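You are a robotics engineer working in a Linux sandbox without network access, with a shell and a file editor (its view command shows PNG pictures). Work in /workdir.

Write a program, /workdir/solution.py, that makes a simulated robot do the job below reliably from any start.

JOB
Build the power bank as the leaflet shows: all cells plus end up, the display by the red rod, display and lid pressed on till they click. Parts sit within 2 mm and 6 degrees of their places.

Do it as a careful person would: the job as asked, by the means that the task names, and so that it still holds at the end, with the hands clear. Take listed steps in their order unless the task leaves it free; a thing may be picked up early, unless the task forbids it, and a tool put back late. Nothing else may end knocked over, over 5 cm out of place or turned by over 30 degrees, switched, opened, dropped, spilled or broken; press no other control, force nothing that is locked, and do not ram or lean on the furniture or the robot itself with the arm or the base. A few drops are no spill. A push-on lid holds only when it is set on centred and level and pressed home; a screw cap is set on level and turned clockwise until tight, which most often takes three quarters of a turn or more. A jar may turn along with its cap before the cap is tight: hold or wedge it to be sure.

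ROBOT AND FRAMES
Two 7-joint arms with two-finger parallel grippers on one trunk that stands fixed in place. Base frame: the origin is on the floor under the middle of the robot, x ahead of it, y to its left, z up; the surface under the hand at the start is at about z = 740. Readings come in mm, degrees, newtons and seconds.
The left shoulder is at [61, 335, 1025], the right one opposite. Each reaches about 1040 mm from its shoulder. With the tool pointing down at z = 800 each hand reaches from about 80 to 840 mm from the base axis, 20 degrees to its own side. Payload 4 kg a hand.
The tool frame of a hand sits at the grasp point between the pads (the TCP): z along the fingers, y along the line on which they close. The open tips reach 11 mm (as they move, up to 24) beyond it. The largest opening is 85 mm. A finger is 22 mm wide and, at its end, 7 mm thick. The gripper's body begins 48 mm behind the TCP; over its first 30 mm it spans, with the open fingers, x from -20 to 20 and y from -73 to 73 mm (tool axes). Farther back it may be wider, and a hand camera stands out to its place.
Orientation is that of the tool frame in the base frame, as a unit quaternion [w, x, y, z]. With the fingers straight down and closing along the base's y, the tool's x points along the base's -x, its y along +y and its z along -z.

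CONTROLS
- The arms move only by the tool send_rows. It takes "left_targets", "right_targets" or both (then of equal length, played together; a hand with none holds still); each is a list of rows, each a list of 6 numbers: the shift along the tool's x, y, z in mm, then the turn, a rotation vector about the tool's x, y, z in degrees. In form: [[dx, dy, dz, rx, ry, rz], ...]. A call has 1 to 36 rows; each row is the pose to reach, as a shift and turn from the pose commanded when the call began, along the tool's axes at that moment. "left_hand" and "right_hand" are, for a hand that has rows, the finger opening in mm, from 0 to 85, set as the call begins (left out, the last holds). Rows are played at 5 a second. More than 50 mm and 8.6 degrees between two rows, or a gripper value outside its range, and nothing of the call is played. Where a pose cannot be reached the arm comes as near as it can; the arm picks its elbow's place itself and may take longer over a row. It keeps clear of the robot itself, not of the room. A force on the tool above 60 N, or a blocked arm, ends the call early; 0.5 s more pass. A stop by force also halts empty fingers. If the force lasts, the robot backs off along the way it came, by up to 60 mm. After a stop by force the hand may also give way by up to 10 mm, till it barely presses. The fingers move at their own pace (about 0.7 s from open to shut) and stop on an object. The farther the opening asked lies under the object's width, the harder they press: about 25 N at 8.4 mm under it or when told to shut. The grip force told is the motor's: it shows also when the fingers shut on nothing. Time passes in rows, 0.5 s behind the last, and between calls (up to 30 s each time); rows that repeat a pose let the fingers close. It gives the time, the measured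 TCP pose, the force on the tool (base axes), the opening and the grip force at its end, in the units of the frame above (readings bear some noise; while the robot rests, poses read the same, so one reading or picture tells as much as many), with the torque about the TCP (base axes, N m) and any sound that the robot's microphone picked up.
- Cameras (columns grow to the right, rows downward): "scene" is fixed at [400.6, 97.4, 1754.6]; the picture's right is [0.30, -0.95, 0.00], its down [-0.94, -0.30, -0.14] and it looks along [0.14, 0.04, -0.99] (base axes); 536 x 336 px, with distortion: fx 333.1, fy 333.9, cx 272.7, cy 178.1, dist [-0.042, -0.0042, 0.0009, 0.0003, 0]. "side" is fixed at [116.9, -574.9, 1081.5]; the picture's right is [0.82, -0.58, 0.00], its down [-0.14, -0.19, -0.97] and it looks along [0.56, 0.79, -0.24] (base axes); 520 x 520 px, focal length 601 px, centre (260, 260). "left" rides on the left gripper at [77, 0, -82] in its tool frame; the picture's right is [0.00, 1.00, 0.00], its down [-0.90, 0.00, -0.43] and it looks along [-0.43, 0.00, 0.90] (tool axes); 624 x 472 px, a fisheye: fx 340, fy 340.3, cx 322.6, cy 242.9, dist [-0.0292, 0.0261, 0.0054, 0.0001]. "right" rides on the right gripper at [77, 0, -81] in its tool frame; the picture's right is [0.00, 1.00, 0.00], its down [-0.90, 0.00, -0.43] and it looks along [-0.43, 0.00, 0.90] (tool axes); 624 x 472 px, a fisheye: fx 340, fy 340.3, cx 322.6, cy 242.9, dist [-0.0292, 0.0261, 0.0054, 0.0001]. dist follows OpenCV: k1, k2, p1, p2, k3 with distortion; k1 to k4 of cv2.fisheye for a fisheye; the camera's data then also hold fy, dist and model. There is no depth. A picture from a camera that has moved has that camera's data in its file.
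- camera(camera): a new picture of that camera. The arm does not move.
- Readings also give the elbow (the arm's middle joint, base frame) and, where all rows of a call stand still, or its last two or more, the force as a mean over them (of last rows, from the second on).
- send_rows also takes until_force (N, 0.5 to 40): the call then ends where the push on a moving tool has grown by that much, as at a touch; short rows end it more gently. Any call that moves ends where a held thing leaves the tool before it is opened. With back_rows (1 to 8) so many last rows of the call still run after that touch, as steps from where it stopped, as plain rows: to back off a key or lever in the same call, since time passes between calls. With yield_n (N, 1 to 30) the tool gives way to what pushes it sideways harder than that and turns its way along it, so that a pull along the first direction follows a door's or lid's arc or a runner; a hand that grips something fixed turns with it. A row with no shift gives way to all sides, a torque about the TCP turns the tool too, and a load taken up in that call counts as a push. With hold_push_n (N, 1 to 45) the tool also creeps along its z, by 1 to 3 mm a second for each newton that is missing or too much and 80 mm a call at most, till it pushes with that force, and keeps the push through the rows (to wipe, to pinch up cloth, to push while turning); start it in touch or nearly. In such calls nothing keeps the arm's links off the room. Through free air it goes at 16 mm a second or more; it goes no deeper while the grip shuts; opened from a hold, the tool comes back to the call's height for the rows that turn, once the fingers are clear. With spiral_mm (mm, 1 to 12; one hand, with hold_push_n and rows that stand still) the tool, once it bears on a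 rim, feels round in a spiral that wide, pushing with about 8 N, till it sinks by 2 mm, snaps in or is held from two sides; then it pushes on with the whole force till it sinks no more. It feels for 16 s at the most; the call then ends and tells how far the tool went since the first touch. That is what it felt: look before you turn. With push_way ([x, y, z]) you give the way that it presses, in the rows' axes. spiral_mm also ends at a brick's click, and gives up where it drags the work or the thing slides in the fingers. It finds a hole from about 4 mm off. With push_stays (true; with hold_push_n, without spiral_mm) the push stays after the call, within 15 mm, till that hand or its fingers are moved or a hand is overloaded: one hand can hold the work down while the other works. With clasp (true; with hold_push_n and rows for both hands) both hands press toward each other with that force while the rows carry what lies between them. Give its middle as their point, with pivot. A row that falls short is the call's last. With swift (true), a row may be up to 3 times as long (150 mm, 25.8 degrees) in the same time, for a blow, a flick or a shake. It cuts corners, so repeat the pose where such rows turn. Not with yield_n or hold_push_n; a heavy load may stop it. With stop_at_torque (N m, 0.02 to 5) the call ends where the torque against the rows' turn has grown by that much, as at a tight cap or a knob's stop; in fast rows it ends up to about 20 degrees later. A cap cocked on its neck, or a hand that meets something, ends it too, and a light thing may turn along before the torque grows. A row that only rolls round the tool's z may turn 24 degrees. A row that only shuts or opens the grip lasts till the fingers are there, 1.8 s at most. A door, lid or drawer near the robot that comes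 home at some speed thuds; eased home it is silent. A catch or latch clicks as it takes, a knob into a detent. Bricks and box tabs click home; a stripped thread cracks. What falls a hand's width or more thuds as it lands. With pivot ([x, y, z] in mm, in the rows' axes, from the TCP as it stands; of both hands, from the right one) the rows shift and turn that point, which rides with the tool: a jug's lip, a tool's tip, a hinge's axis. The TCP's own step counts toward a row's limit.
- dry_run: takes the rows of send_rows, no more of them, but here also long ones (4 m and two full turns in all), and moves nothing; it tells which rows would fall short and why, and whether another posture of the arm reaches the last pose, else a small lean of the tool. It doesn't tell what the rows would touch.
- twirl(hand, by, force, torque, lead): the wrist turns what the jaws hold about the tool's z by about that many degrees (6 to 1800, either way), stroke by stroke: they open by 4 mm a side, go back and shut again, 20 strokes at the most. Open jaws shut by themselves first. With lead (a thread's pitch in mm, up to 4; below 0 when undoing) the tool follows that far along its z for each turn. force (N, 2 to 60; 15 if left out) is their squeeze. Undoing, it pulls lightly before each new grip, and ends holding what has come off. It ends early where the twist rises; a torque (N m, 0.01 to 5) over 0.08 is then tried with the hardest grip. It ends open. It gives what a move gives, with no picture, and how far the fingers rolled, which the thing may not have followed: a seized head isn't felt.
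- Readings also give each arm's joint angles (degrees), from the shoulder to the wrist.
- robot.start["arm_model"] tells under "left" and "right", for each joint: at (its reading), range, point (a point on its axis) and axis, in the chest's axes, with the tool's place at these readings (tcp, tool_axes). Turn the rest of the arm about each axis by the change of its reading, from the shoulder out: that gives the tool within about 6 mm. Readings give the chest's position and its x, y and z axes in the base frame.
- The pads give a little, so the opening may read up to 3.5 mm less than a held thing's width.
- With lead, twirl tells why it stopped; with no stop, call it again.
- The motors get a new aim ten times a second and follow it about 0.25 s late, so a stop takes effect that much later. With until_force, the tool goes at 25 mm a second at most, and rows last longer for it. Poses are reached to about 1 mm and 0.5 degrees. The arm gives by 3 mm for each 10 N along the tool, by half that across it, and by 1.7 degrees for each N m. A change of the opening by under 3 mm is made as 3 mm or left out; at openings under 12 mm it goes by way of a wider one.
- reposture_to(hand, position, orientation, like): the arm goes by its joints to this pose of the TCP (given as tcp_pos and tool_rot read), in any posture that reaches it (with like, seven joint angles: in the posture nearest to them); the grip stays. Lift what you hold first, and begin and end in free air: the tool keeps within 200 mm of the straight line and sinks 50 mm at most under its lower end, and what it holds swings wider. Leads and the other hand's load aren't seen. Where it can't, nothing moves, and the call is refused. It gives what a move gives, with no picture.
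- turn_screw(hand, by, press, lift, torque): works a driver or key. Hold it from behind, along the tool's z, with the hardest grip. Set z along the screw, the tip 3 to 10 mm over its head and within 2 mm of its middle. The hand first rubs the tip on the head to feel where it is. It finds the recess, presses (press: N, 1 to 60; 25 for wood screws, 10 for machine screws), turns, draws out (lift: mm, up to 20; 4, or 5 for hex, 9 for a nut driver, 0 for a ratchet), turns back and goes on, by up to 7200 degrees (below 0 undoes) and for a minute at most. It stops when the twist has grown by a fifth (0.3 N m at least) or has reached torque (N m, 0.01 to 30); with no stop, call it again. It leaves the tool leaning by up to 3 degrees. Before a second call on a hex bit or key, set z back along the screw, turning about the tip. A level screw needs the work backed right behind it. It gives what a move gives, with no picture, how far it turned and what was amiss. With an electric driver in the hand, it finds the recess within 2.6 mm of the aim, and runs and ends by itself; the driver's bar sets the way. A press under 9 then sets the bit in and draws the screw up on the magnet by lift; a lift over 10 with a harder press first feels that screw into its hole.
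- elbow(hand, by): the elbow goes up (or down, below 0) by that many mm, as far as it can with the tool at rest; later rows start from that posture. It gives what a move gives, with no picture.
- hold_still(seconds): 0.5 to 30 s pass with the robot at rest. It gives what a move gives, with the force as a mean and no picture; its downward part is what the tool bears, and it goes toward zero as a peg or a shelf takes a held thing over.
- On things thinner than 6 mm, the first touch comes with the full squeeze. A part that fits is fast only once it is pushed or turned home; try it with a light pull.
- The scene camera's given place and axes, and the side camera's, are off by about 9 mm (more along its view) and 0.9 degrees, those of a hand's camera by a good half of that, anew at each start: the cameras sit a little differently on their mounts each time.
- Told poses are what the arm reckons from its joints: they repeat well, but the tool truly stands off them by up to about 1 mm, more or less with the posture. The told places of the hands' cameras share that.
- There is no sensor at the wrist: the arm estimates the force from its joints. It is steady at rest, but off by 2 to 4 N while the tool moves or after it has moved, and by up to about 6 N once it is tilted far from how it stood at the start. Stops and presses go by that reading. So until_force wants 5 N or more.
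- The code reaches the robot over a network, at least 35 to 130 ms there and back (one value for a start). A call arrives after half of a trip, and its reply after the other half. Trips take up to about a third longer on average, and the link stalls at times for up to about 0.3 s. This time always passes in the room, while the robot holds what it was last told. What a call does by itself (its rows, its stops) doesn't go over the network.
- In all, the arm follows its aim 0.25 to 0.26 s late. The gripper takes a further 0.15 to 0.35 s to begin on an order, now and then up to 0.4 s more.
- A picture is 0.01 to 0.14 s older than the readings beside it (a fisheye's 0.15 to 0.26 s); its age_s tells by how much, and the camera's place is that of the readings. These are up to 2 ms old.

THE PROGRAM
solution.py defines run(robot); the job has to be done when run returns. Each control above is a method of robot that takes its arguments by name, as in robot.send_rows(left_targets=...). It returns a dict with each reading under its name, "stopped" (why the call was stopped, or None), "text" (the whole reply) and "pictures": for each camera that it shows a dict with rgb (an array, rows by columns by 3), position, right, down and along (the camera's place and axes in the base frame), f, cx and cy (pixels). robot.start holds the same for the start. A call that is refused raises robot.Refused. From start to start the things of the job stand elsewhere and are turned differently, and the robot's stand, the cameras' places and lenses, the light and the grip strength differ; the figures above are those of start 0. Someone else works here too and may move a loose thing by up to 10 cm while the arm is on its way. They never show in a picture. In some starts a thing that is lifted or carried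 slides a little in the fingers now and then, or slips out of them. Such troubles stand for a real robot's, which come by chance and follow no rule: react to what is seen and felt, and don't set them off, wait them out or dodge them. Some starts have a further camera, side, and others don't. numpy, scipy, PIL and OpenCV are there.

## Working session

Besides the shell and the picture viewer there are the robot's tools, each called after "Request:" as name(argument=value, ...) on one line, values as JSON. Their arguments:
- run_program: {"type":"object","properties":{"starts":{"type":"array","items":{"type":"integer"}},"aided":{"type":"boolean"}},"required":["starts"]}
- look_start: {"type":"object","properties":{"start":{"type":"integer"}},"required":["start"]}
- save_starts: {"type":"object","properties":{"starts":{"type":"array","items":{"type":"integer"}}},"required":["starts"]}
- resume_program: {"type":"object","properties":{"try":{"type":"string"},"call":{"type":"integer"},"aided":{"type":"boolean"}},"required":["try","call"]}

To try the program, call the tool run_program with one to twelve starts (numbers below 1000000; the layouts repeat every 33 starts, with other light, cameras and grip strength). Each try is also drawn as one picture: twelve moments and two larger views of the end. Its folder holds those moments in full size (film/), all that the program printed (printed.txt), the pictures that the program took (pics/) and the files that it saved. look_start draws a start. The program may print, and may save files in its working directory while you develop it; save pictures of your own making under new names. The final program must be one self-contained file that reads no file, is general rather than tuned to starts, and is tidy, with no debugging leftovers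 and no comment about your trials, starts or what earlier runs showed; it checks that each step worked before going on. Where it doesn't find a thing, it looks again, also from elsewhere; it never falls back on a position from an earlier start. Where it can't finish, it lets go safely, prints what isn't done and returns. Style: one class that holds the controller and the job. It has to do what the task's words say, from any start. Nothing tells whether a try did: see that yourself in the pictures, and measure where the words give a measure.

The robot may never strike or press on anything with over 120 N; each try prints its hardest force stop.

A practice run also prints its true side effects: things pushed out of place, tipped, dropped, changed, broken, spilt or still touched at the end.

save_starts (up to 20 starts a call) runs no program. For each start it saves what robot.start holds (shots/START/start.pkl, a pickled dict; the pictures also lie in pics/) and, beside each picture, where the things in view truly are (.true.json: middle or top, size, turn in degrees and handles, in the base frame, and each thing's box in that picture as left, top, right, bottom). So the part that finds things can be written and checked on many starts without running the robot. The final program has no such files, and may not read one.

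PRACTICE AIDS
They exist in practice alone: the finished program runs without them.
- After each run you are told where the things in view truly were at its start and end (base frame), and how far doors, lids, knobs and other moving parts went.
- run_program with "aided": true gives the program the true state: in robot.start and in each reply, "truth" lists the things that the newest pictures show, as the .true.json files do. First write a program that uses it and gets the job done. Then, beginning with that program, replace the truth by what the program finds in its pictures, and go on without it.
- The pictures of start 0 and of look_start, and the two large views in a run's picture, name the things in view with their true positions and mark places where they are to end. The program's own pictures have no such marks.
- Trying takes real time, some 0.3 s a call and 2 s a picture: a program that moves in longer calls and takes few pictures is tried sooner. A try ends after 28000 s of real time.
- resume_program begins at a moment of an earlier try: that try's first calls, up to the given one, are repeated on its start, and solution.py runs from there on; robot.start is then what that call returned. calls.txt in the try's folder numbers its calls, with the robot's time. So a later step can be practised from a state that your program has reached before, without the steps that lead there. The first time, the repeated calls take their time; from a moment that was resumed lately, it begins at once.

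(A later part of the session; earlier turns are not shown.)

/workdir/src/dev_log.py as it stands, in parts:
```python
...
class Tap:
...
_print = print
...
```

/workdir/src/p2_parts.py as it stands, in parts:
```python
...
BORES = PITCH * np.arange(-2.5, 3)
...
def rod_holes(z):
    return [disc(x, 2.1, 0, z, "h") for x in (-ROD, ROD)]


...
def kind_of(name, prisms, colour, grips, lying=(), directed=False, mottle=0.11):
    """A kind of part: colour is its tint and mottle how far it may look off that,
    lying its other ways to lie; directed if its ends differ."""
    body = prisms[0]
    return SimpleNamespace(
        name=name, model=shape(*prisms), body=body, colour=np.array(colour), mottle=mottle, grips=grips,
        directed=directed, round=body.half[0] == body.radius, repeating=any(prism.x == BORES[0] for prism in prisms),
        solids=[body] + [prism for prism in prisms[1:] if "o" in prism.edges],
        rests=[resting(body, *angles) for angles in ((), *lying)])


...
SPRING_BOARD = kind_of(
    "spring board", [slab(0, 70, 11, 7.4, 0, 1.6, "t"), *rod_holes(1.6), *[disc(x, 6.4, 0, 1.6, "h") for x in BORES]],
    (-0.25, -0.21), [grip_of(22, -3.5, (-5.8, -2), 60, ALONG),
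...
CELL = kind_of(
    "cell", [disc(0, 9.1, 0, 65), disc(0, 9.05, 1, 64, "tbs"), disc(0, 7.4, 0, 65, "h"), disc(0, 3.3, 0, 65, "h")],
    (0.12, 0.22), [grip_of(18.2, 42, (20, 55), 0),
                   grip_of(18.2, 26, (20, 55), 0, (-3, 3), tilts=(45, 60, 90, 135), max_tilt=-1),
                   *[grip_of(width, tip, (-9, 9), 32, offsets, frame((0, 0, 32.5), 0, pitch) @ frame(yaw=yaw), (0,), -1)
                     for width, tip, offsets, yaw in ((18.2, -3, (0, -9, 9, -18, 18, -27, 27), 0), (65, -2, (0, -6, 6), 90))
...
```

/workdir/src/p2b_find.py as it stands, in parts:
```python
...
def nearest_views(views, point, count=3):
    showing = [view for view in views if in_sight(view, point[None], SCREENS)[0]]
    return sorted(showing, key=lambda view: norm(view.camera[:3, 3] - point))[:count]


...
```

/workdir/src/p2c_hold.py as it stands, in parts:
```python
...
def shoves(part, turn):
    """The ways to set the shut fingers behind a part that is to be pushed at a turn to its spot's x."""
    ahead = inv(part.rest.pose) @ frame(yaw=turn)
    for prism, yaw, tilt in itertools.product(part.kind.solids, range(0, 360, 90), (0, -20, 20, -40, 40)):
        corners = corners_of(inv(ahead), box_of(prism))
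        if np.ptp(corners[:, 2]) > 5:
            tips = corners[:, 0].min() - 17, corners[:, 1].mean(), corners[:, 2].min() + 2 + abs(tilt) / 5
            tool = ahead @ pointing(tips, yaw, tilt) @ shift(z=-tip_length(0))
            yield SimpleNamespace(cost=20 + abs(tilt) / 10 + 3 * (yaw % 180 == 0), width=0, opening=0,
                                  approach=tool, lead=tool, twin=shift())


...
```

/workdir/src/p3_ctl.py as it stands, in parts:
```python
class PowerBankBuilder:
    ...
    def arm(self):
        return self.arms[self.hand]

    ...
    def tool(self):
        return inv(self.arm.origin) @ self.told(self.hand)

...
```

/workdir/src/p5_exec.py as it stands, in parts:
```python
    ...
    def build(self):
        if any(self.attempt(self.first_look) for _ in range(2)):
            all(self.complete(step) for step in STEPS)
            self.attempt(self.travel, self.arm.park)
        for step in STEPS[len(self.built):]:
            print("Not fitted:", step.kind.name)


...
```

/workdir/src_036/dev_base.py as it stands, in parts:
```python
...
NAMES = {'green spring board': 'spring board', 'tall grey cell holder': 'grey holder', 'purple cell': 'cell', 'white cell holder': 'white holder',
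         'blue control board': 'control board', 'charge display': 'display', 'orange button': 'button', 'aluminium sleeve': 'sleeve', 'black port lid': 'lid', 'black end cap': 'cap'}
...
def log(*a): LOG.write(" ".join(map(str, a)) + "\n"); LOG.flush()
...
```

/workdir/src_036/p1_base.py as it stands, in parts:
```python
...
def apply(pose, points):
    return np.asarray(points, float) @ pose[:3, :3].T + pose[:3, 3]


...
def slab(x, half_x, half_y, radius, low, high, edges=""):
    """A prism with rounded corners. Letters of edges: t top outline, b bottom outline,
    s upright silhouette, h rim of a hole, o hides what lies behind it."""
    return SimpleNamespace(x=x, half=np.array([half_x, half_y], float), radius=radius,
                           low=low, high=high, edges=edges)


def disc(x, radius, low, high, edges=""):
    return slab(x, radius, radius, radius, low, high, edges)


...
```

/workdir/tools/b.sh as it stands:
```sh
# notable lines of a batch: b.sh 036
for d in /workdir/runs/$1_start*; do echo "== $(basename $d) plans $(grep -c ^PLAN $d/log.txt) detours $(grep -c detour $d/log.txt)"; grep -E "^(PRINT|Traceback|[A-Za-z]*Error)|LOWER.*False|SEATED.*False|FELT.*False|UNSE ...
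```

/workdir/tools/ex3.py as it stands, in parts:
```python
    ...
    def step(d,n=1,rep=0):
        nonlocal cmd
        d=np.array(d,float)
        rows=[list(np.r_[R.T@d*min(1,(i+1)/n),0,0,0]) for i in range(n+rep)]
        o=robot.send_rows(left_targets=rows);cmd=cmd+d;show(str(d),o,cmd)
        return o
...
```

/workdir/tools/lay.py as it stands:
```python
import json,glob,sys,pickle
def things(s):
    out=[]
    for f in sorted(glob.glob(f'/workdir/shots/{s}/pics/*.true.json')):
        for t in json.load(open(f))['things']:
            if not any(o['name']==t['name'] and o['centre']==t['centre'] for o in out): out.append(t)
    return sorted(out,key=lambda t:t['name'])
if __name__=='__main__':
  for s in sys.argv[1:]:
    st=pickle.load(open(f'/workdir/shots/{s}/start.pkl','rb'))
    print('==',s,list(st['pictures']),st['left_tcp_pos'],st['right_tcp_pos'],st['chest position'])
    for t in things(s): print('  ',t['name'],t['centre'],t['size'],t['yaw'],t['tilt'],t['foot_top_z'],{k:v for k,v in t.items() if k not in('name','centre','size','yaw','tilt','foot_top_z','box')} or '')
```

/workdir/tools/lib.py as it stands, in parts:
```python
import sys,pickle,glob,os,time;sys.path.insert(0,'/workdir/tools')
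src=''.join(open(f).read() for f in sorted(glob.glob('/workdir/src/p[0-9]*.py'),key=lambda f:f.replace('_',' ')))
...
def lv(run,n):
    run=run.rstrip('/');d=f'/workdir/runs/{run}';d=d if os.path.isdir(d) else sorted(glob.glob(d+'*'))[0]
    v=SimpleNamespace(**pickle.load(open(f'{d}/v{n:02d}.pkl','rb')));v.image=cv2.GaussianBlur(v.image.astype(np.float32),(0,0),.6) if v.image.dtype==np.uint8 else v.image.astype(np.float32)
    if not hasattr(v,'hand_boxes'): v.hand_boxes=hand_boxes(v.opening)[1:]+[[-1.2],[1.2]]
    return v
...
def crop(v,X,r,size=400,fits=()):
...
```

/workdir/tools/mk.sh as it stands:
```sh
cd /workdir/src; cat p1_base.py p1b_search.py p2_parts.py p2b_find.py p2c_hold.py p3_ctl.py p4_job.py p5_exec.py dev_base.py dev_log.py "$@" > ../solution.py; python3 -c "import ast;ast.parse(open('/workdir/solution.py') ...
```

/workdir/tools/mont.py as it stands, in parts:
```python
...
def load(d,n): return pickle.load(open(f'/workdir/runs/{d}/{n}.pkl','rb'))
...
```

```bash
cd /workdir && cat > /tmp/e4.py <<'E'
import sys; sys.path.insert(0,'/workdir/tools'); from ed import *
rep('''        if np.ptp(corners[:, 2]) > 5:
            tips = corners[:, 0].min() - 17, corners[:, 1].mean(), corners[:, 2].min() + 2 + abs(tilt) / 5
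''','''        top = corners[:, 2].max()
        if top > 5:
            tips = corners[:, 0].min() - 17, corners[:, 1].mean(), np.clip(top - 9, 2.8, 5) + abs(tilt) / 5
''')
rep('''solids=[body] + [prism for prism in prisms[1:] if "o" in prism.edges],''','''solids=[body] + [prism for prism in prisms[1:] if "o" in prism.edges or not prism.edges],''')
rep('''    "spring board", [slab(0, 70, 11, 7.4, 0, 1.6, "t"), *rod_holes(1.6), *[disc(x, 6.4, 0, 1.6, "h") for x in BORES]],''',
'''    "spring board", [slab(0, 70, 11, 7.4, 0, 1.6, "t"), *rod_holes(1.6), *[disc(x, 6.4, 0, 1.6, "h") for x in BORES],
                     slab(0, 58.4, 6.4, 6.4, 1.6, 5.2)],''')
E
python3 /tmp/e4.py && bash tools/mk.sh && cd tools; export OMP_NUM_THREADS=1 OPENBLAS_NUM_THREADS=1; rm /tmp/drop_*
(for k in "lid"; do timeout 250 python3 drop.py "$k" 0 20 1 side > "/tmp/drop_${k// /_}.txt" 2>&1; done) &
(for k in "spring board"; do timeout 250 python3 drop.py "$k" 0 16 1 side > "/tmp/drop_${k// /_}.txt" 2>&1; done); wait; for f in /tmp/drop_*.txt; do echo $f; grep -E "later|fails|Error" $f; done; cat ../src/dev_hook.py; grep -n "slipped" -B6 ../runs/036_start346/log.txt | cut -c1-200; grep ^CAL ../runs/036_start346/log.txt ../runs/036_start334/log.txt
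```

```text
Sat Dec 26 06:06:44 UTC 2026
/tmp/drop_lid.txt
20 13 [  -2.  -44.  -10. -180.    0.    0.] gap 4 (later) ('lid', 'SHOVEr[-38.  -0.   0.][ 88. -43.  17. -90.   0. 180.]', 21, True) 4s
16 13 [-16.  52. -10.   3.   0.   0.] gap 9 (later) ('lid', 'SHOVEl[38.  2.  0.][-106.   47.   17.   93.    0.  180.]', 21, True) 4s
20 13 [   4.   48.  -10. -180.    0.    0.] gap 9 (later) ('lid', 'SHOVEl[38.  0.  0.][-86.  48.  17.  90.   0. 180.]', 22, True) 4s
0 13 [  5. -41. -10. 180.   0.   0.] gap 1 (later) ('lid', 'SHOVEr[38. -0.  0.][ -85.  -49.   19.  -90.   20. -180.]', 24, True) 3s
14 13 [   3.   45.  -10. -180.    0.    0.] gap 6 (later) ('lid', 'SHOVEl[38.  0.  0.][-87.  45.  17.  90.   0. 180.]', 22, True) 2s
30 13 [  -0.   47.  -10. -178.    0.    0.] gap 5 (later) ('lid', 'SHOVEr[-38.  -1.   0.][  90.   50.   17.   92.    0. -180.]', 21, True) 3s
16 13 [ 25. -47. -10.   0.   0.   0.] gap 8 (later) ('lid', 'SHOVEr[38.  0.  0.][-65. -47.  17. -90.   0. 180.]', 21, True) 3s
5 13 [ -12.   42.  -10. -179.    0.    0.] gap 1 (later) ('lid', 'SHOVEl[-38.  -1.   0.][ 78.  43.  17.  91.   0. 180.]', 22, True) 2s
3 13 [  7.  47. -10.  -1.   0.   0.] gap 6 (later) ('lid', 'SHOVEl[38. -1.  0.][-83.  48.  17.  89.   0. 180.]', 22, True) 2s
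9 13 [  -3.  -53.  -10. -179.    0.    0.] gap 13 (later) ('lid', 'SHOVEr[-38.  -1.   0.][ 87. -52.  17. -89.   0. 180.]', 21, True) 2s
fails 0 20
/tmp/drop_spring_board.txt
15 0 [  11.  -42.  -10. -178.    0.    0.] gap 4 (later) ('spring board', 'SHOVEr[-98.  -3.   0.][  87.  -40.   17.   92.    0. -180.]', 28, True) 11s
13 0 [-41.  44. -10.  -1.   0.   0.] gap 6 (later) ('spring board', 'SHOVEl[-38.   1.   0.][  34.   42.   17.   89.    0. -180.]', 28, True) 5s
22 0 [-16. -40. -10.   2.   0.   0.] gap 2 (later) ('spring board', 'SHOVEr[-68.  -3.   0.][ 60. -45.  19.  92. -20. 180.]', 30, True) 5s
24 0 [-56. -41. -10. 173.   0.   0.] gap 3 (later) ('spring board', 'SHOVEl[38. -5.  0.][-139.  -31.   19.  173.   20.  180.]', 27, True) 4s
2 0 [ 21.  41. -10.  -4.   0.   0.] gap 2 (later) ('spring board', 'SHOVEr[-38.   2.   0.][ 97.  37.  17.  86.   0. 180.]', 28, True) 5s
15 0 [-62. -41. -10.  -5.   0.   0.] gap 4 (later) ('spring board', 'SHOVEl[38. -3.  0.][-145.  -34.   19.  175.   20. -180.]', 27, True) 7s
4 0 [ 51. -39. -10. 177.   0.   0.] gap -0 (later) None 9s
fails 1 16
_cr = cell_reversed
LIE = [True]
def cell_reversed(views, pose, blockers):
    r = _cr(views, pose, blockers)
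    if abs(pose[2, 2]) < .5 and LIE[0]:
        return _cr(views, pose @ frame((0, 0, 65), roll=180), blockers)
    if pose[2, 2] < -.5 or (r and pose[2, 2] > .5 and HOOK.stood): LIE[0] = False
    return r
class HOOK(Dev):
    stood = False
    def set_down(s, goal, moved):
        super().set_down(goal, moved); HOOK.stood |= moved.kind is CELL and moved.rest.upright
    def first_look(s):
        super().first_look()
        p = [p for p in s.loose if p.kind is SPRING_BOARD][0]
        plan = s.plan_direct(p, without(s.loose, p))
        if plan and s.take(plan): s.attempt(s.free_hand)
def run(robot):
    try: HOOK(Tap(robot)).build()
    except Exception:
        import traceback; log(traceback.format_exc()); _print(traceback.format_exc().splitlines()[-1][:150])
630-  mv l call 431 t 723 [-221.72 -100.15   18.45  146.34] e [ 0.2  -0.38 -0.84]    F [1.3, 0.0, 3.8] o 28.8  load None
631-  view 93 t 724
632-      T lid [-222.12 -100.35   -5.25] -34.0 0
633-    fit lid sc 0.74 n 384 pose [-221.92 -100.09  -10.92  -33.79   -0.09   -0.09] d [-0.36 -0.04 -0.2  -0.05 -0.17 -0.04]
634-  HAND lid [-0.36 -0.04 -0.2  -0.05 -0.17 -0.04] 
635-  mv l call 435 t 729 [  -0.26  -39.11  130.05 -179.7 ] e [ 0.51  0.85 -0.33]  STOP stopped in row 11 (left hand): the held thing left the tool; the commanded pose is now the measured one F [1.8, 
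636:PRINT Setback: the lid slipped out of the fingers
../runs/036_start346/log.txt:CAL left [569.81 130.64 756.25 -90.14   0.     0.  ] [ 8.54 -1.27 -1.17  0.09 -0.15 -0.31]
../runs/036_start346/log.txt:CAL right [569.58 130.13 756.38 -90.03   0.     0.  ] [ 0.43 -4.8  -6.14 -0.05  0.05  0.29]
../runs/036_start334/log.txt:CAL left [570.12 230.02 756.29 -90.09   0.     0.  ] [ 6.31 -7.46  0.24 -0.29  0.4  -0.17]
../runs/036_start334/log.txt:CAL right [570.07 229.85 756.33 -90.1    0.     0.  ] [-1.7   2.53  1.1  -0.66  0.35 -0.24]
```

```bash
cd /workdir && cat > src/dev_slip.py <<'E'
class Slip(Dev):
    mode = None; done = set()
    def fit_in(s, step, goal):
        k = len(s.built); s.mode = None
        if k not in s.done and s.rng.random() < (P_CELL if step.kind is CELL else P_OTHER):
            s.mode = s.rng.choice(MODES); s.done.add(k)
        s.phase = 0
        try: super().fit_in(step, goal)
        finally: s.mode = None
    def play(s, path, **o):
        if s.mode and s.load:
            s.phase += 1
            if (s.mode, s.phase) in (('travel', 1), ('check', 2), ('over', 3)):
                cut = int(s.rng.integers(2, max(3, len(path) - 2))) if s.mode == 'travel' else 0
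                if cut: super().play(path[:cut], **o)
                name = s.load.kind.name; s.load = None; mode = s.mode; s.mode = None
                rest = path[cut:cut + 5] if mode == 'travel' else [s.arm.aim] * 3
                super().play(rest or path[-1:], **{s.hand + '_hand': min(85, s.opening + 12)})
                super().play([s.arm.aim] * 3)
                back = inv(s.arm.origin); at = s.tool[:2, 3]
                T = [(apply(back, t['centre']).round(), t['yaw'] + 90, t['tilt']) for t in s.robot.r.camera(camera='scene').get('truth') or [] if NAMES.get(t['name']) == name]
                log('TESTSLIP', name, mode, 'call', s.robot.n, at.round(), sorted(T, key=lambda t: norm(t[0][:2] - at))[:1])
                raise RuntimeError(f'the {name} was let fall')
        return super().play(path, **o)
P_CELL, P_OTHER, MODES = 0.15, 0.7, ['travel', 'travel', 'check', 'check']
def run(robot):
    s = Slip(Tap(robot)); s.rng = np.random.default_rng(int(abs(robot.start['left_tcp_pos'][0]) * 10))
    try: s.build()
    except Exception:
        import traceback; log(traceback.format_exc()); _print(traceback.format_exc().splitlines()[-1][:150])
E
sed -i 's/PRINT|Traceback/PRINT|TESTSLIP|PLAN.*SHOVE|Traceback/' tools/b.sh; bash tools/mk.sh dev_slip.py
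```

```text
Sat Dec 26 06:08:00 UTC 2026
```

Request:
run_program(starts=[333,340,356,357], aided=true)

```text
start 333: the program ran to its end; ended at 1286 s after 544 calls; force stops 0; side effects: pb button on the floor; picture: runs/037_start333/film.png
truly, at the start (base frame, mm): green spring board middle [680.0, -85.0, 755.0], turned -90.0 degrees; tall grey cell holder middle [640.0, 345.0, 755.0], turned -90.0 degrees; purple cell middle [440.0, -71.0, 772.0], turned 81.0 degrees; purple cell middle [510.0, -85.0, 778.0], turned -90.0 degrees; purple cell middle [510.0, -140.0, 778.0], turned -90.0 degrees; purple cell middle [568.0, -1.0, 778.0], turned 71.0 degrees; purple cell middle [565.0, -85.0, 778.0], turned -90.0 degrees; purple cell middle [565.0, -140.0, 778.0], turned -90.0 degrees; white cell holder middle [586.0, 433.0, 752.0], turned 92.0 degrees; blue control board middle [623.0, -85.0, 760.0], turned -90.0 degrees; orange button middle [750.0, -192.0, 751.0], turned 34.0 degrees; aluminium sleeve middle [698.0, 280.0, 790.0], turned 106.0 degrees; charge display middle [733.0, -115.0, 750.0], turned -90.0 degrees; black port lid middle [493.0, 450.0, 750.0], turned 130.0 degrees; black end cap middle [570.0, 130.0, 795.0], turned -90.0 degrees; green job board middle [625.0, 130.0, 759.0], turned -90.0 degrees
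truly, at the end (base frame, mm): green spring board middle [597.0, -361.0, 810.0], turned -77.0 degrees; tall grey cell holder middle [561.0, -190.0, 767.0], turned -67.0 degrees; purple cell middle [409.0, -74.0, 772.0], turned 90.0 degrees; purple cell middle [604.0, -635.0, 774.0], turned -67.0 degrees; purple cell middle [625.0, -686.0, 772.0], turned -67.0 degrees; purple cell middle [626.0, -537.0, 778.0], turned 93.0 degrees; purple cell middle [655.0, -614.0, 775.0], turned -68.0 degrees; purple cell middle [676.0, -665.0, 773.0], turned -67.0 degrees; white cell holder middle [480.0, -128.0, 766.0], turned 109.0 degrees; blue control board middle [709.0, -591.0, 757.0], turned -68.0 degrees; orange button middle [814.0, -706.0, 5.0], turned 34.0 degrees; aluminium sleeve middle [639.0, -228.0, 801.0], turned 128.0 degrees; charge display middle [855.0, -644.0, 745.0], turned -68.0 degrees; black port lid middle [426.0, -127.0, 765.0], turned 83.0 degrees; black end cap middle [578.0, -414.0, 799.0], turned -68.0 degrees; white usb lead middle [487.0, 603.0, 742.0]

start 340: the program ran to its end; ended at 1262 s after 567 calls; force stops 0; side effects: none; picture: runs/037_start340/film.png
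truly, at the start (base frame, mm): green spring board middle [680.0, -85.0, 755.0], turned -90.0 degrees; tall grey cell holder middle [755.0, 283.0, 755.0], turned 106.0 degrees; purple cell middle [447.0, -94.0, 772.0], turned 162.0 degrees; purple cell middle [517.0, -64.0, 778.0], turned 7.0 degrees; purple cell middle [510.0, -140.0, 778.0], turned -90.0 degrees; purple cell middle [565.0, -30.0, 778.0], turned -90.0 degrees; purple cell middle [565.0, -85.0, 778.0], turned -90.0 degrees; purple cell middle [565.0, -140.0, 778.0], turned -90.0 degrees; white cell holder middle [580.0, 345.0, 752.0], turned -90.0 degrees; blue control board middle [633.0, 99.0, 753.0], turned 73.0 degrees; orange button middle [612.0, -228.0, 745.0], turned -134.0 degrees; aluminium sleeve middle [618.0, 235.0, 790.0], turned -1.0 degrees; charge display middle [755.0, -131.0, 750.0], turned 44.0 degrees; black port lid middle [459.0, 401.0, 750.0], turned 137.0 degrees; black end cap middle [570.0, 130.0, 795.0], turned -90.0 degrees; green job board middle [625.0, 130.0, 759.0], turned -90.0 degrees
truly, at the end (base frame, mm): green spring board middle [571.0, 130.0, 763.0], turned -90.0 degrees; tall grey cell holder middle [607.0, 128.0, 761.0], turned -92.0 degrees; purple cell middle [447.0, -94.0, 772.0], turned 162.0 degrees; purple cell middle [517.0, -64.0, 778.0], turned 7.0 degrees; purple cell middle [510.0, -140.0, 778.0], turned -90.0 degrees; purple cell middle [565.0, -30.0, 778.0], turned -90.0 degrees; purple cell middle [565.0, -85.0, 778.0], turned -90.0 degrees; purple cell middle [565.0, -140.0, 778.0], turned -90.0 degrees; white cell holder middle [580.0, 345.0, 752.0], turned -90.0 degrees; blue control board middle [633.0, 99.0, 753.0], turned 73.0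 degrees; orange button middle [612.0, -228.0, 745.0], turned -134.0 degrees; aluminium sleeve middle [618.0, 235.0, 790.0], turned -1.0 degrees; charge display middle [755.0, -131.0, 750.0], turned 44.0 degrees; black port lid middle [459.0, 401.0, 750.0], turned 137.0 degrees; white usb lead middle [487.0, 603.0, 742.0]; white wide usb plug middle [466.0, 698.0, 744.0], turned 0.0 degrees

start 356: the program ran to its end; ended at 1013 s after 437 calls; force stops 0; side effects: none; picture: runs/037_start356/film.png
truly, at the start (base frame, mm): green spring board middle [730.0, -35.0, 755.0], turned -90.0 degrees; tall grey cell holder middle [690.0, 395.0, 755.0], turned -90.0 degrees; purple cell middle [498.0, -44.0, 772.0], turned 12.0 degrees; purple cell middle [551.0, -55.0, 778.0], turned -150.0 degrees; purple cell middle [560.0, -90.0, 778.0], turned -90.0 degrees; purple cell middle [615.0, 20.0, 778.0], turned -90.0 degrees; purple cell middle [615.0, -35.0, 778.0], turned -90.0 degrees; purple cell middle [615.0, -90.0, 778.0], turned -90.0 degrees; white cell holder middle [630.0, 395.0, 752.0], turned -90.0 degrees; blue control board middle [724.0, -166.0, 751.0], turned 175.0 degrees; orange button middle [662.0, 152.0, 751.0], turned -45.0 degrees; aluminium sleeve middle [783.0, 486.0, 790.0], turned -85.0 degrees; charge display middle [792.0, -77.0, 750.0], turned -21.0 degrees; black port lid middle [532.0, 441.0, 750.0], turned 83.0 degrees; black end cap middle [620.0, 180.0, 795.0], turned -90.0 degrees; green job board middle [675.0, 180.0, 759.0], turned -90.0 degrees
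truly, at the end (base frame, mm): green spring board middle [659.0, 176.0, 757.0], turned -92.0 degrees; tall grey cell holder middle [690.0, 395.0, 755.0], turned -90.0 degrees; purple cell middle [498.0, -44.0, 772.0], turned 12.0 degrees; purple cell middle [551.0, -55.0, 778.0], turned -150.0 degrees; purple cell middle [560.0, -90.0, 778.0], turned -90.0 degrees; purple cell middle [615.0, 20.0, 778.0], turned -90.0 degrees; purple cell middle [615.0, -35.0, 778.0], turned -90.0 degrees; purple cell middle [615.0, -90.0, 778.0], turned -90.0 degrees; white cell holder middle [630.0, 395.0, 752.0], turned -90.0 degrees; blue control board middle [724.0, -166.0, 751.0], turned 175.0 degrees; orange button middle [662.0, 151.0, 751.0], turned -45.0 degrees; aluminium sleeve middle [783.0, 486.0, 790.0], turned -85.0 degrees; charge display middle [792.0, -77.0, 750.0], turned -21.0 degrees; black port lid middle [532.0, 441.0, 750.0], turned 83.0 degrees; white usb lead middle [537.0, 653.0, 742.0]; black end cap middle [620.0, 180.0, 795.0], turned -90.0 degrees

start 357: the program ran to its end; ended at 2549 s after 1101 calls; force stops 0; side effects: pb cell on the floor; picture: runs/037_start357/film.png
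truly, at the start (base frame, mm): green spring board middle [680.0, -35.0, 755.0], turned -90.0 degrees; tall grey cell holder middle [682.0, 399.0, 755.0], turned 50.0 degrees; purple cell middle [544.0, 80.0, 778.0], turned 11.0 degrees; purple cell middle [510.0, -35.0, 778.0], turned -90.0 degrees; purple cell middle [527.0, -135.0, 778.0], turned 70.0 degrees; purple cell middle [565.0, 20.0, 778.0], turned -90.0 degrees; purple cell middle [565.0, -35.0, 778.0], turned -90.0 degrees; purple cell middle [559.0, -68.0, 778.0], turned 72.0 degrees; white cell holder middle [580.0, 395.0, 752.0], turned -90.0 degrees; blue control board middle [708.0, 120.0, 753.0], turned 72.0 degrees; orange button middle [704.0, 176.0, 751.0], turned 51.0 degrees; aluminium sleeve middle [708.0, 277.0, 790.0], turned -2.0 degrees; charge display middle [733.0, -65.0, 750.0], turned -90.0 degrees; black port lid middle [491.0, 447.0, 750.0], turned -79.0 degrees; black end cap middle [570.0, 180.0, 795.0], turned -90.0 degrees; green job board middle [625.0, 180.0, 759.0], turned -90.0 degrees
truly, at the end (base frame, mm): green spring board middle [570.0, 180.0, 763.0], turned -90.0 degrees; tall grey cell holder middle [569.0, 180.0, 772.0], turned -90.0 degrees; purple cell middle [569.0, 170.0, 798.0], turned 151.0 degrees; purple cell middle [-309.0, -665.0, 9.0], turned 17.0 degrees; purple cell middle [569.0, 149.0, 798.0], turned -140.0 degrees; purple cell middle [570.0, 233.0, 798.0], turned 60.0 degrees; purple cell middle [569.0, 212.0, 798.0], turned -90.0 degrees; purple cell middle [569.0, 191.0, 798.0], turned -132.0 degrees; white cell holder middle [580.0, 395.0, 752.0], turned -90.0 degrees; blue control board middle [707.0, 121.0, 753.0], turned 73.0 degrees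; orange button middle [704.0, 176.0, 751.0], turned 51.0 degrees; aluminium sleeve middle [670.0, 361.0, 790.0], turned 90.0 degrees; charge display middle [733.0, -65.0, 750.0], turned -90.0 degrees; black port lid middle [491.0, 447.0, 750.0], turned -79.0 degrees; white usb lead middle [487.0, 653.0, 742.0]; black end cap middle [570.0, 180.0, 795.0], turned -90.0 degrees
solution.py:1394: UserWarning: Gimbal lock detected. Setting third angle to zero since it is not possible to uniquely determine all angles.
  plan = self.choose(step)
```

```bash
cd /workdir && bash tools/b.sh 037 190 22
```

```text
== 037_start333 plans 4 detours 0
      1   mv r call 79 t 149 [   0.09   38.43  113.7  -179.83] e [-0.29  0.14 -0.19]    F [-0.9, -0.8, 2.1] o 33.6 thud load None
      1 TESTSLIP spring board check call 80 [ 0. 38.] [(array([-55.,  39.,  55.]), -2.0, 84)]
      1 PRINT Setback: the spring board was let fall
      1 PRINT Setback: there is no way to take the spring board
      1   mv r call 234 t 528 [528.81  70.49 205.4  146.68] e [ 0.1  -0.22 -0.2 ]    F [-1.2, -0.2, 0.7] o 85.1 thud, thud load None
      2 PRINT Setback: there is no way to take the spring board
      1 PRINT Not fitted: spring board
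      1 PRINT Not fitted: grey holder
      6 PRINT Not fitted: cell
      1 PRINT Not fitted: white holder
      1 PRINT Not fitted: control board
      1 PRINT Not fitted: display
      1 PRINT Not fitted: button
      1 PRINT Not fitted: sleeve
      1 PRINT Not fitted: lid
== 037_start340 plans 5 detours 0
      1   mv l call 102 t 200 [  6.36  41.89 140.19 179.96] e [-0.05 -0.24  0.09]    F [0.7, 0.0, -0.4] o 36.3 thud load None
      1 TESTSLIP grey holder check call 103 [ 6. 42.] [(array([ 2., 38.,  4.]), -2.0, 38)]
      1 PRINT Setback: the grey holder was let fall
      3 PRINT Setback: there is no way to take the grey holder
      1 PRINT Not fitted: grey holder
      6 PRINT Not fitted: cell
      1 PRINT Not fitted: white holder
      1 PRINT Not fitted: control board
      1 PRINT Not fitted: display
      1 PRINT Not fitted: button
      1 PRINT Not fitted: sleeve
      1 PRINT Not fitted: lid
== 037_start356 plans 9 detours 0
      1   mv r call 79 t 153 [  24.32   38.07  114.63 -179.82] e [-0.03 -0.11  0.07]    F [-0.2, -0.2, -1.1] o 33.8 thud load None
      1 TESTSLIP spring board check call 80 [24. 38.] [(array([ 0., 39., -0.]), -2.0, 7)]
      1 PRINT Setback: the spring board was let fall
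      1 PLAN 0 spring board call 133 ('SHOVE', 'spring board', 'left', array([37.71, -1.36,  4.49]), array([-77.13,  41.31,  15.26,  87.96,  -0.23, 173.21])) 3s
      1 PLAN 0 spring board call 146 ('SHOVE', 'spring board', 'left', array([37.75, -1.34,  4.11]), array([ -91.44,   41.71,   15.89,   -3.04,  -46.2 , -178.44])) 3s
      1 PLAN 0 spring board call 158 ('SHOVE', 'spring board', 'left', array([37.78, -1.41,  3.84]), array([-74.68,  48.56,  18.02,  85.94,  18.32, 173.9 ])) 3s
      1   REVIEW spring board False [  3.01  38.2   -3.99 177.86   5.79  -1.58] sc 0.76 st 0.06
      1 PLAN 0 spring board call 161 ('SHOVE', 'spring board', 'left', array([37.73, -1.33,  4.28]), array([-74.84,  48.19,  18.12,  85.81,  18.54, 173.18])) 3s
      1 PRINT Setback: there is no way to take the spring board
      1 PLAN 0 spring board call 267 ('SHOVE', 'spring board', 'left', array([37.69, -1.4 ,  4.64]), array([-75.07,  40.93,  15.56,  87.93,  -0.51, 172.99])) 2s
      2 PRINT Setback: there is no way to take the spring board
      1 PRINT Not fitted: spring board
      1 PRINT Not fitted: grey holder
      6 PRINT Not fitted: cell
      1 PRINT Not fitted: white holder
      1 PRINT Not fitted: control board
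      1 PRINT Not fitted: display
      1 PRINT Not fitted: button
      1 PRINT Not fitted: sleeve
      1 PRINT Not fitted: lid
== 037_start357 plans 26 detours 9
      1   mv r call 77 t 148 [  42.34   51.36  136.65 -179.64] e [-0.36  0.95 -0.48]    F [0.2, 0.3, 0.1] o 33.9 thud load None
      1 TESTSLIP spring board travel call 78 [42. 50.] [(array([168.,  89.,  -8.]), -1.0, 0)]
      1 PRINT Setback: the spring board was let fall
      1   mv l call 171 t 327 [ 44.24 -49.96 175.69 140.48] e [ 0.06 -0.25  0.77]    F [-0.9, -1.9, 1.6] o 30.1 thud load None
      1 TESTSLIP cell travel call 172 [ 45. -50.] [(array([100., -26.,  22.]), 101.0, 0)]
      1 PRINT Setback: the cell was let fall
      1   mv l call 215 t 418 [ 160.71  -22.82  177.39 -179.77] e [-212.37   29.61  -17.78]   F [0.1, -1.4, 0.4] o 0.0 thud load None
      2 PRINT Setback: the cell slipped out of the fingers
      1   mv l call 336 t 628 [212.35 -59.36 225.89  32.32] e [-0.12  0.28  0.25]    F [-0.3, -1.8, -0.2] o 9.9 thud, thud load None
      1   mv l call 453 t 895 [  10.84  -53.    159.99 -179.77] e [-0.11 -0.34  0.15]    F [1.0, -0.9, 0.1] o 30.1 thud load None
      1 TESTSLIP cell check call 454 [ 11. -53.] [(array([ 10., -53.,  22.]), 166.0, 0)]
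      1 PRINT Setback: the cell was let fall
      1   REVIEW cell False [105.91 123.59  11.44 -19.8   89.73 177.89] sc 0.43 st 0.10
      1   REVIEW cell False [ 36.08 -21.58 -10.57   0.     0.    -0.13] sc 0.62 st 0.00
      1   REVIEW cell False [ 57.82 133.4   -1.36 -18.56  89.99 179.16] sc 0.49 st 0.09
      1   REVIEW cell False [ -2.1  -25.12 -10.52  -0.    -0.01  -0.04] sc 0.44 st 0.00
      1   REVIEW cell False [ 11.27 156.08  -0.73 -18.95  89.93  -1.23] sc 0.46 st 0.09
      1   REVIEW cell False [ -7.59 -25.66 -10.52  -0.     0.    -0.03] sc 0.47 st 0.01
      1 PRINT Setback: the fingers missed the cell
      1   REVIEW cell False [ 34.01 145.9    2.   -11.99  75.14   4.42] sc 0.41 st 0.11
      1   REVIEW cell False [-121.71  -35.16   -1.43   23.98   58.44   -2.3 ] sc 0.53 st 0.01
      1 PRINT Setback: the fingers missed the cell
```

View /workdir/runs/037_start333/film.png

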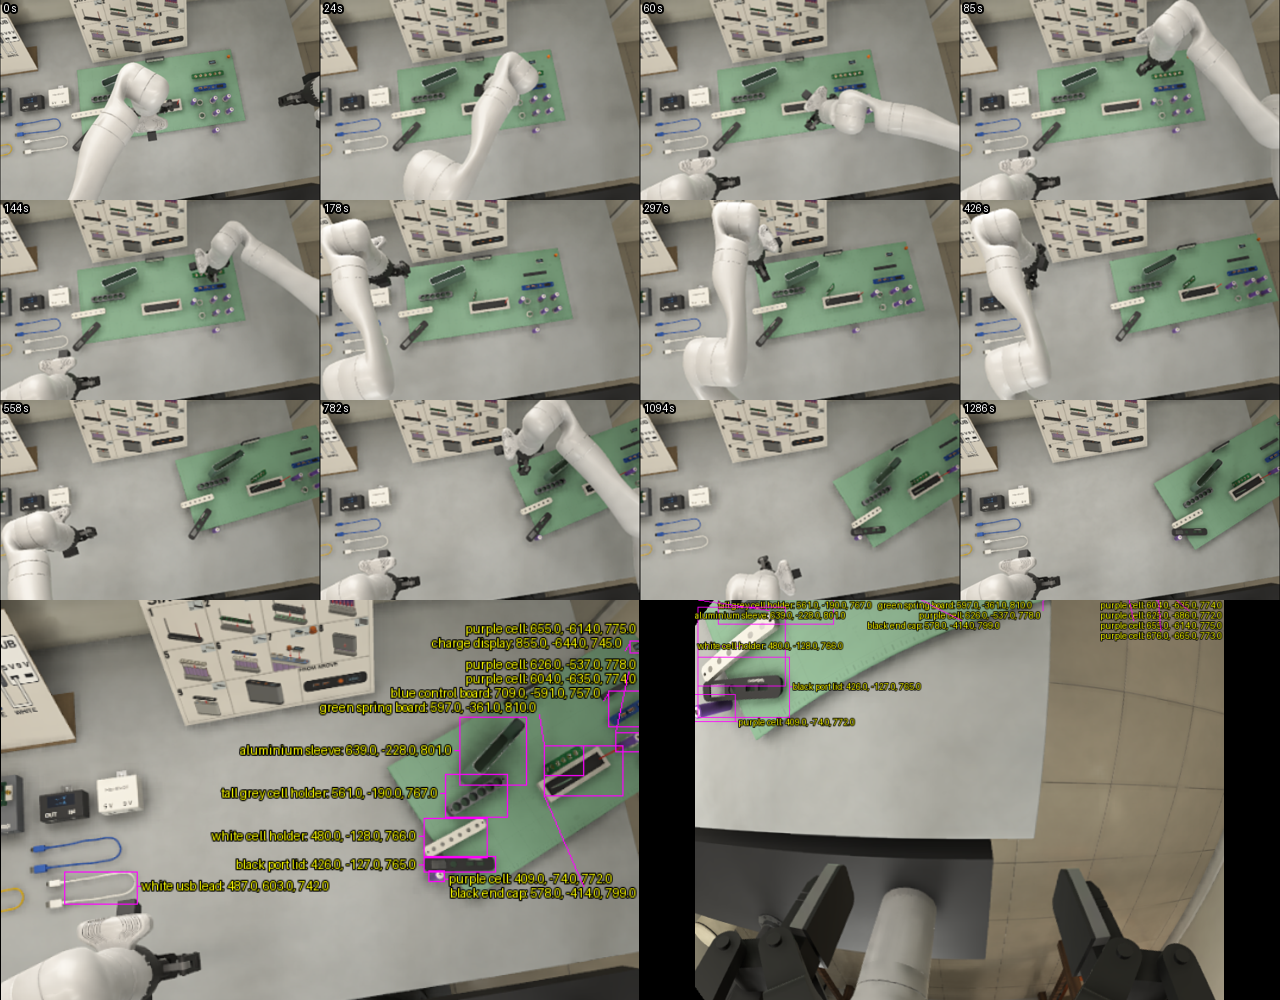

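```bash
cd /workdir/tools && grep -nE "^(PLAN|STOCK|TEST)|view|^    spring|REVIEW" ../runs/037_start356/log.txt | sed -n 24,60p | cut -c1-120 | tr '\n' ';' ; cat > /tmp/v.py <<'E'
import sys;sys.path.insert(0,'/workdir/tools')
from lib import *
def best(run,rng,X,r,k=2):
    V=[lv(run,i) for i in rng];V=nearest_views(V,np.array(X,float),k)
    return [crop(v,X,r) for v in V]
ims=best('037_start356',range(26,42),(0,39,0),130,3)+best('037_start340',range(32,44),(0,39,0),130,2)+best('037_start333',range(26,36),(-55,39,20),130,1)
cv2.imwrite('/tmp/a.png',np.vstack([np.hstack(ims[:3]),np.hstack(ims[3:])])[...,::-1])
E
python3 /tmp/v.py
```

```text
57:  REVIEW spring board True [214.96 110.2   -3.55   0.02   0.03   0.01] sc 0.66 st 0.04;59:  view 20 t 141;64:  view 21 t 146;67:  view 22 t 151;75:TESTSLIP spring board check call 80 [24. 38.] [(array([ 0., 39., -0.]), -2.0, 7)];79:  view 23 t 163;81:  view 24 t 166;82:  view 25 t 170;83:  view 26 t 173;84:  view 27 t 181;85:  view 28 t 185;86:  view 29 t 189;87:  view 30 t 192;88:STOCK 66s;96:    spring board True [  0.89  38.6   -2.66 177.93   6.79  -0.24] sc 0.76 st 0.11 m 1.21;102:  view 31 t 225;103:  view 32 t 229;104:  view 33 t 232;105:  view 34 t 236;106:  view 35 t 244;107:  view 36 t 248;108:  view 37 t 251;109:  view 38 t 255;110:STOCK 20s;118:    spring board True [  0.89  38.6   -2.66 177.93   6.79  -0.24] sc 0.76 st 0.11 m 1.21;125:PLAN 0 spring board call 133 ('SHOVE', 'spring board', 'left', array([37.71, -1.36,  4.49]), array([-77.13,  41.31, ;126:  view 39 t 286;128:  REVIEW spring board True [  1.83  35.69 -10.38 175.97   0.03   0.09] sc 0.59 st 0.10;133:  view 40 t 303;135:STOCK 2s;136:    spring board True [  2.12  38.93  -3.45 177.96   6.21  -1.08] sc 0.75 st 0.06 m 1.41;137:PLAN 0 spring board call 146 ('SHOVE',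 'spring board', 'left', array([37.75, -1.34,  4.11]), array([ -91.44,   41.71;138:  view 41 t 314;140:  REVIEW spring board True [  4.43  38.9  -10.41 178.61  -0.01  -0.02] sc 0.56 st 0.07;145:  view 42 t 334;146:STOCK 2s;147:    spring board True [  3.01  38.2   -3.99 177.86   5.79  -1.58] sc 0.76 st 0.06 m 1.41;
```

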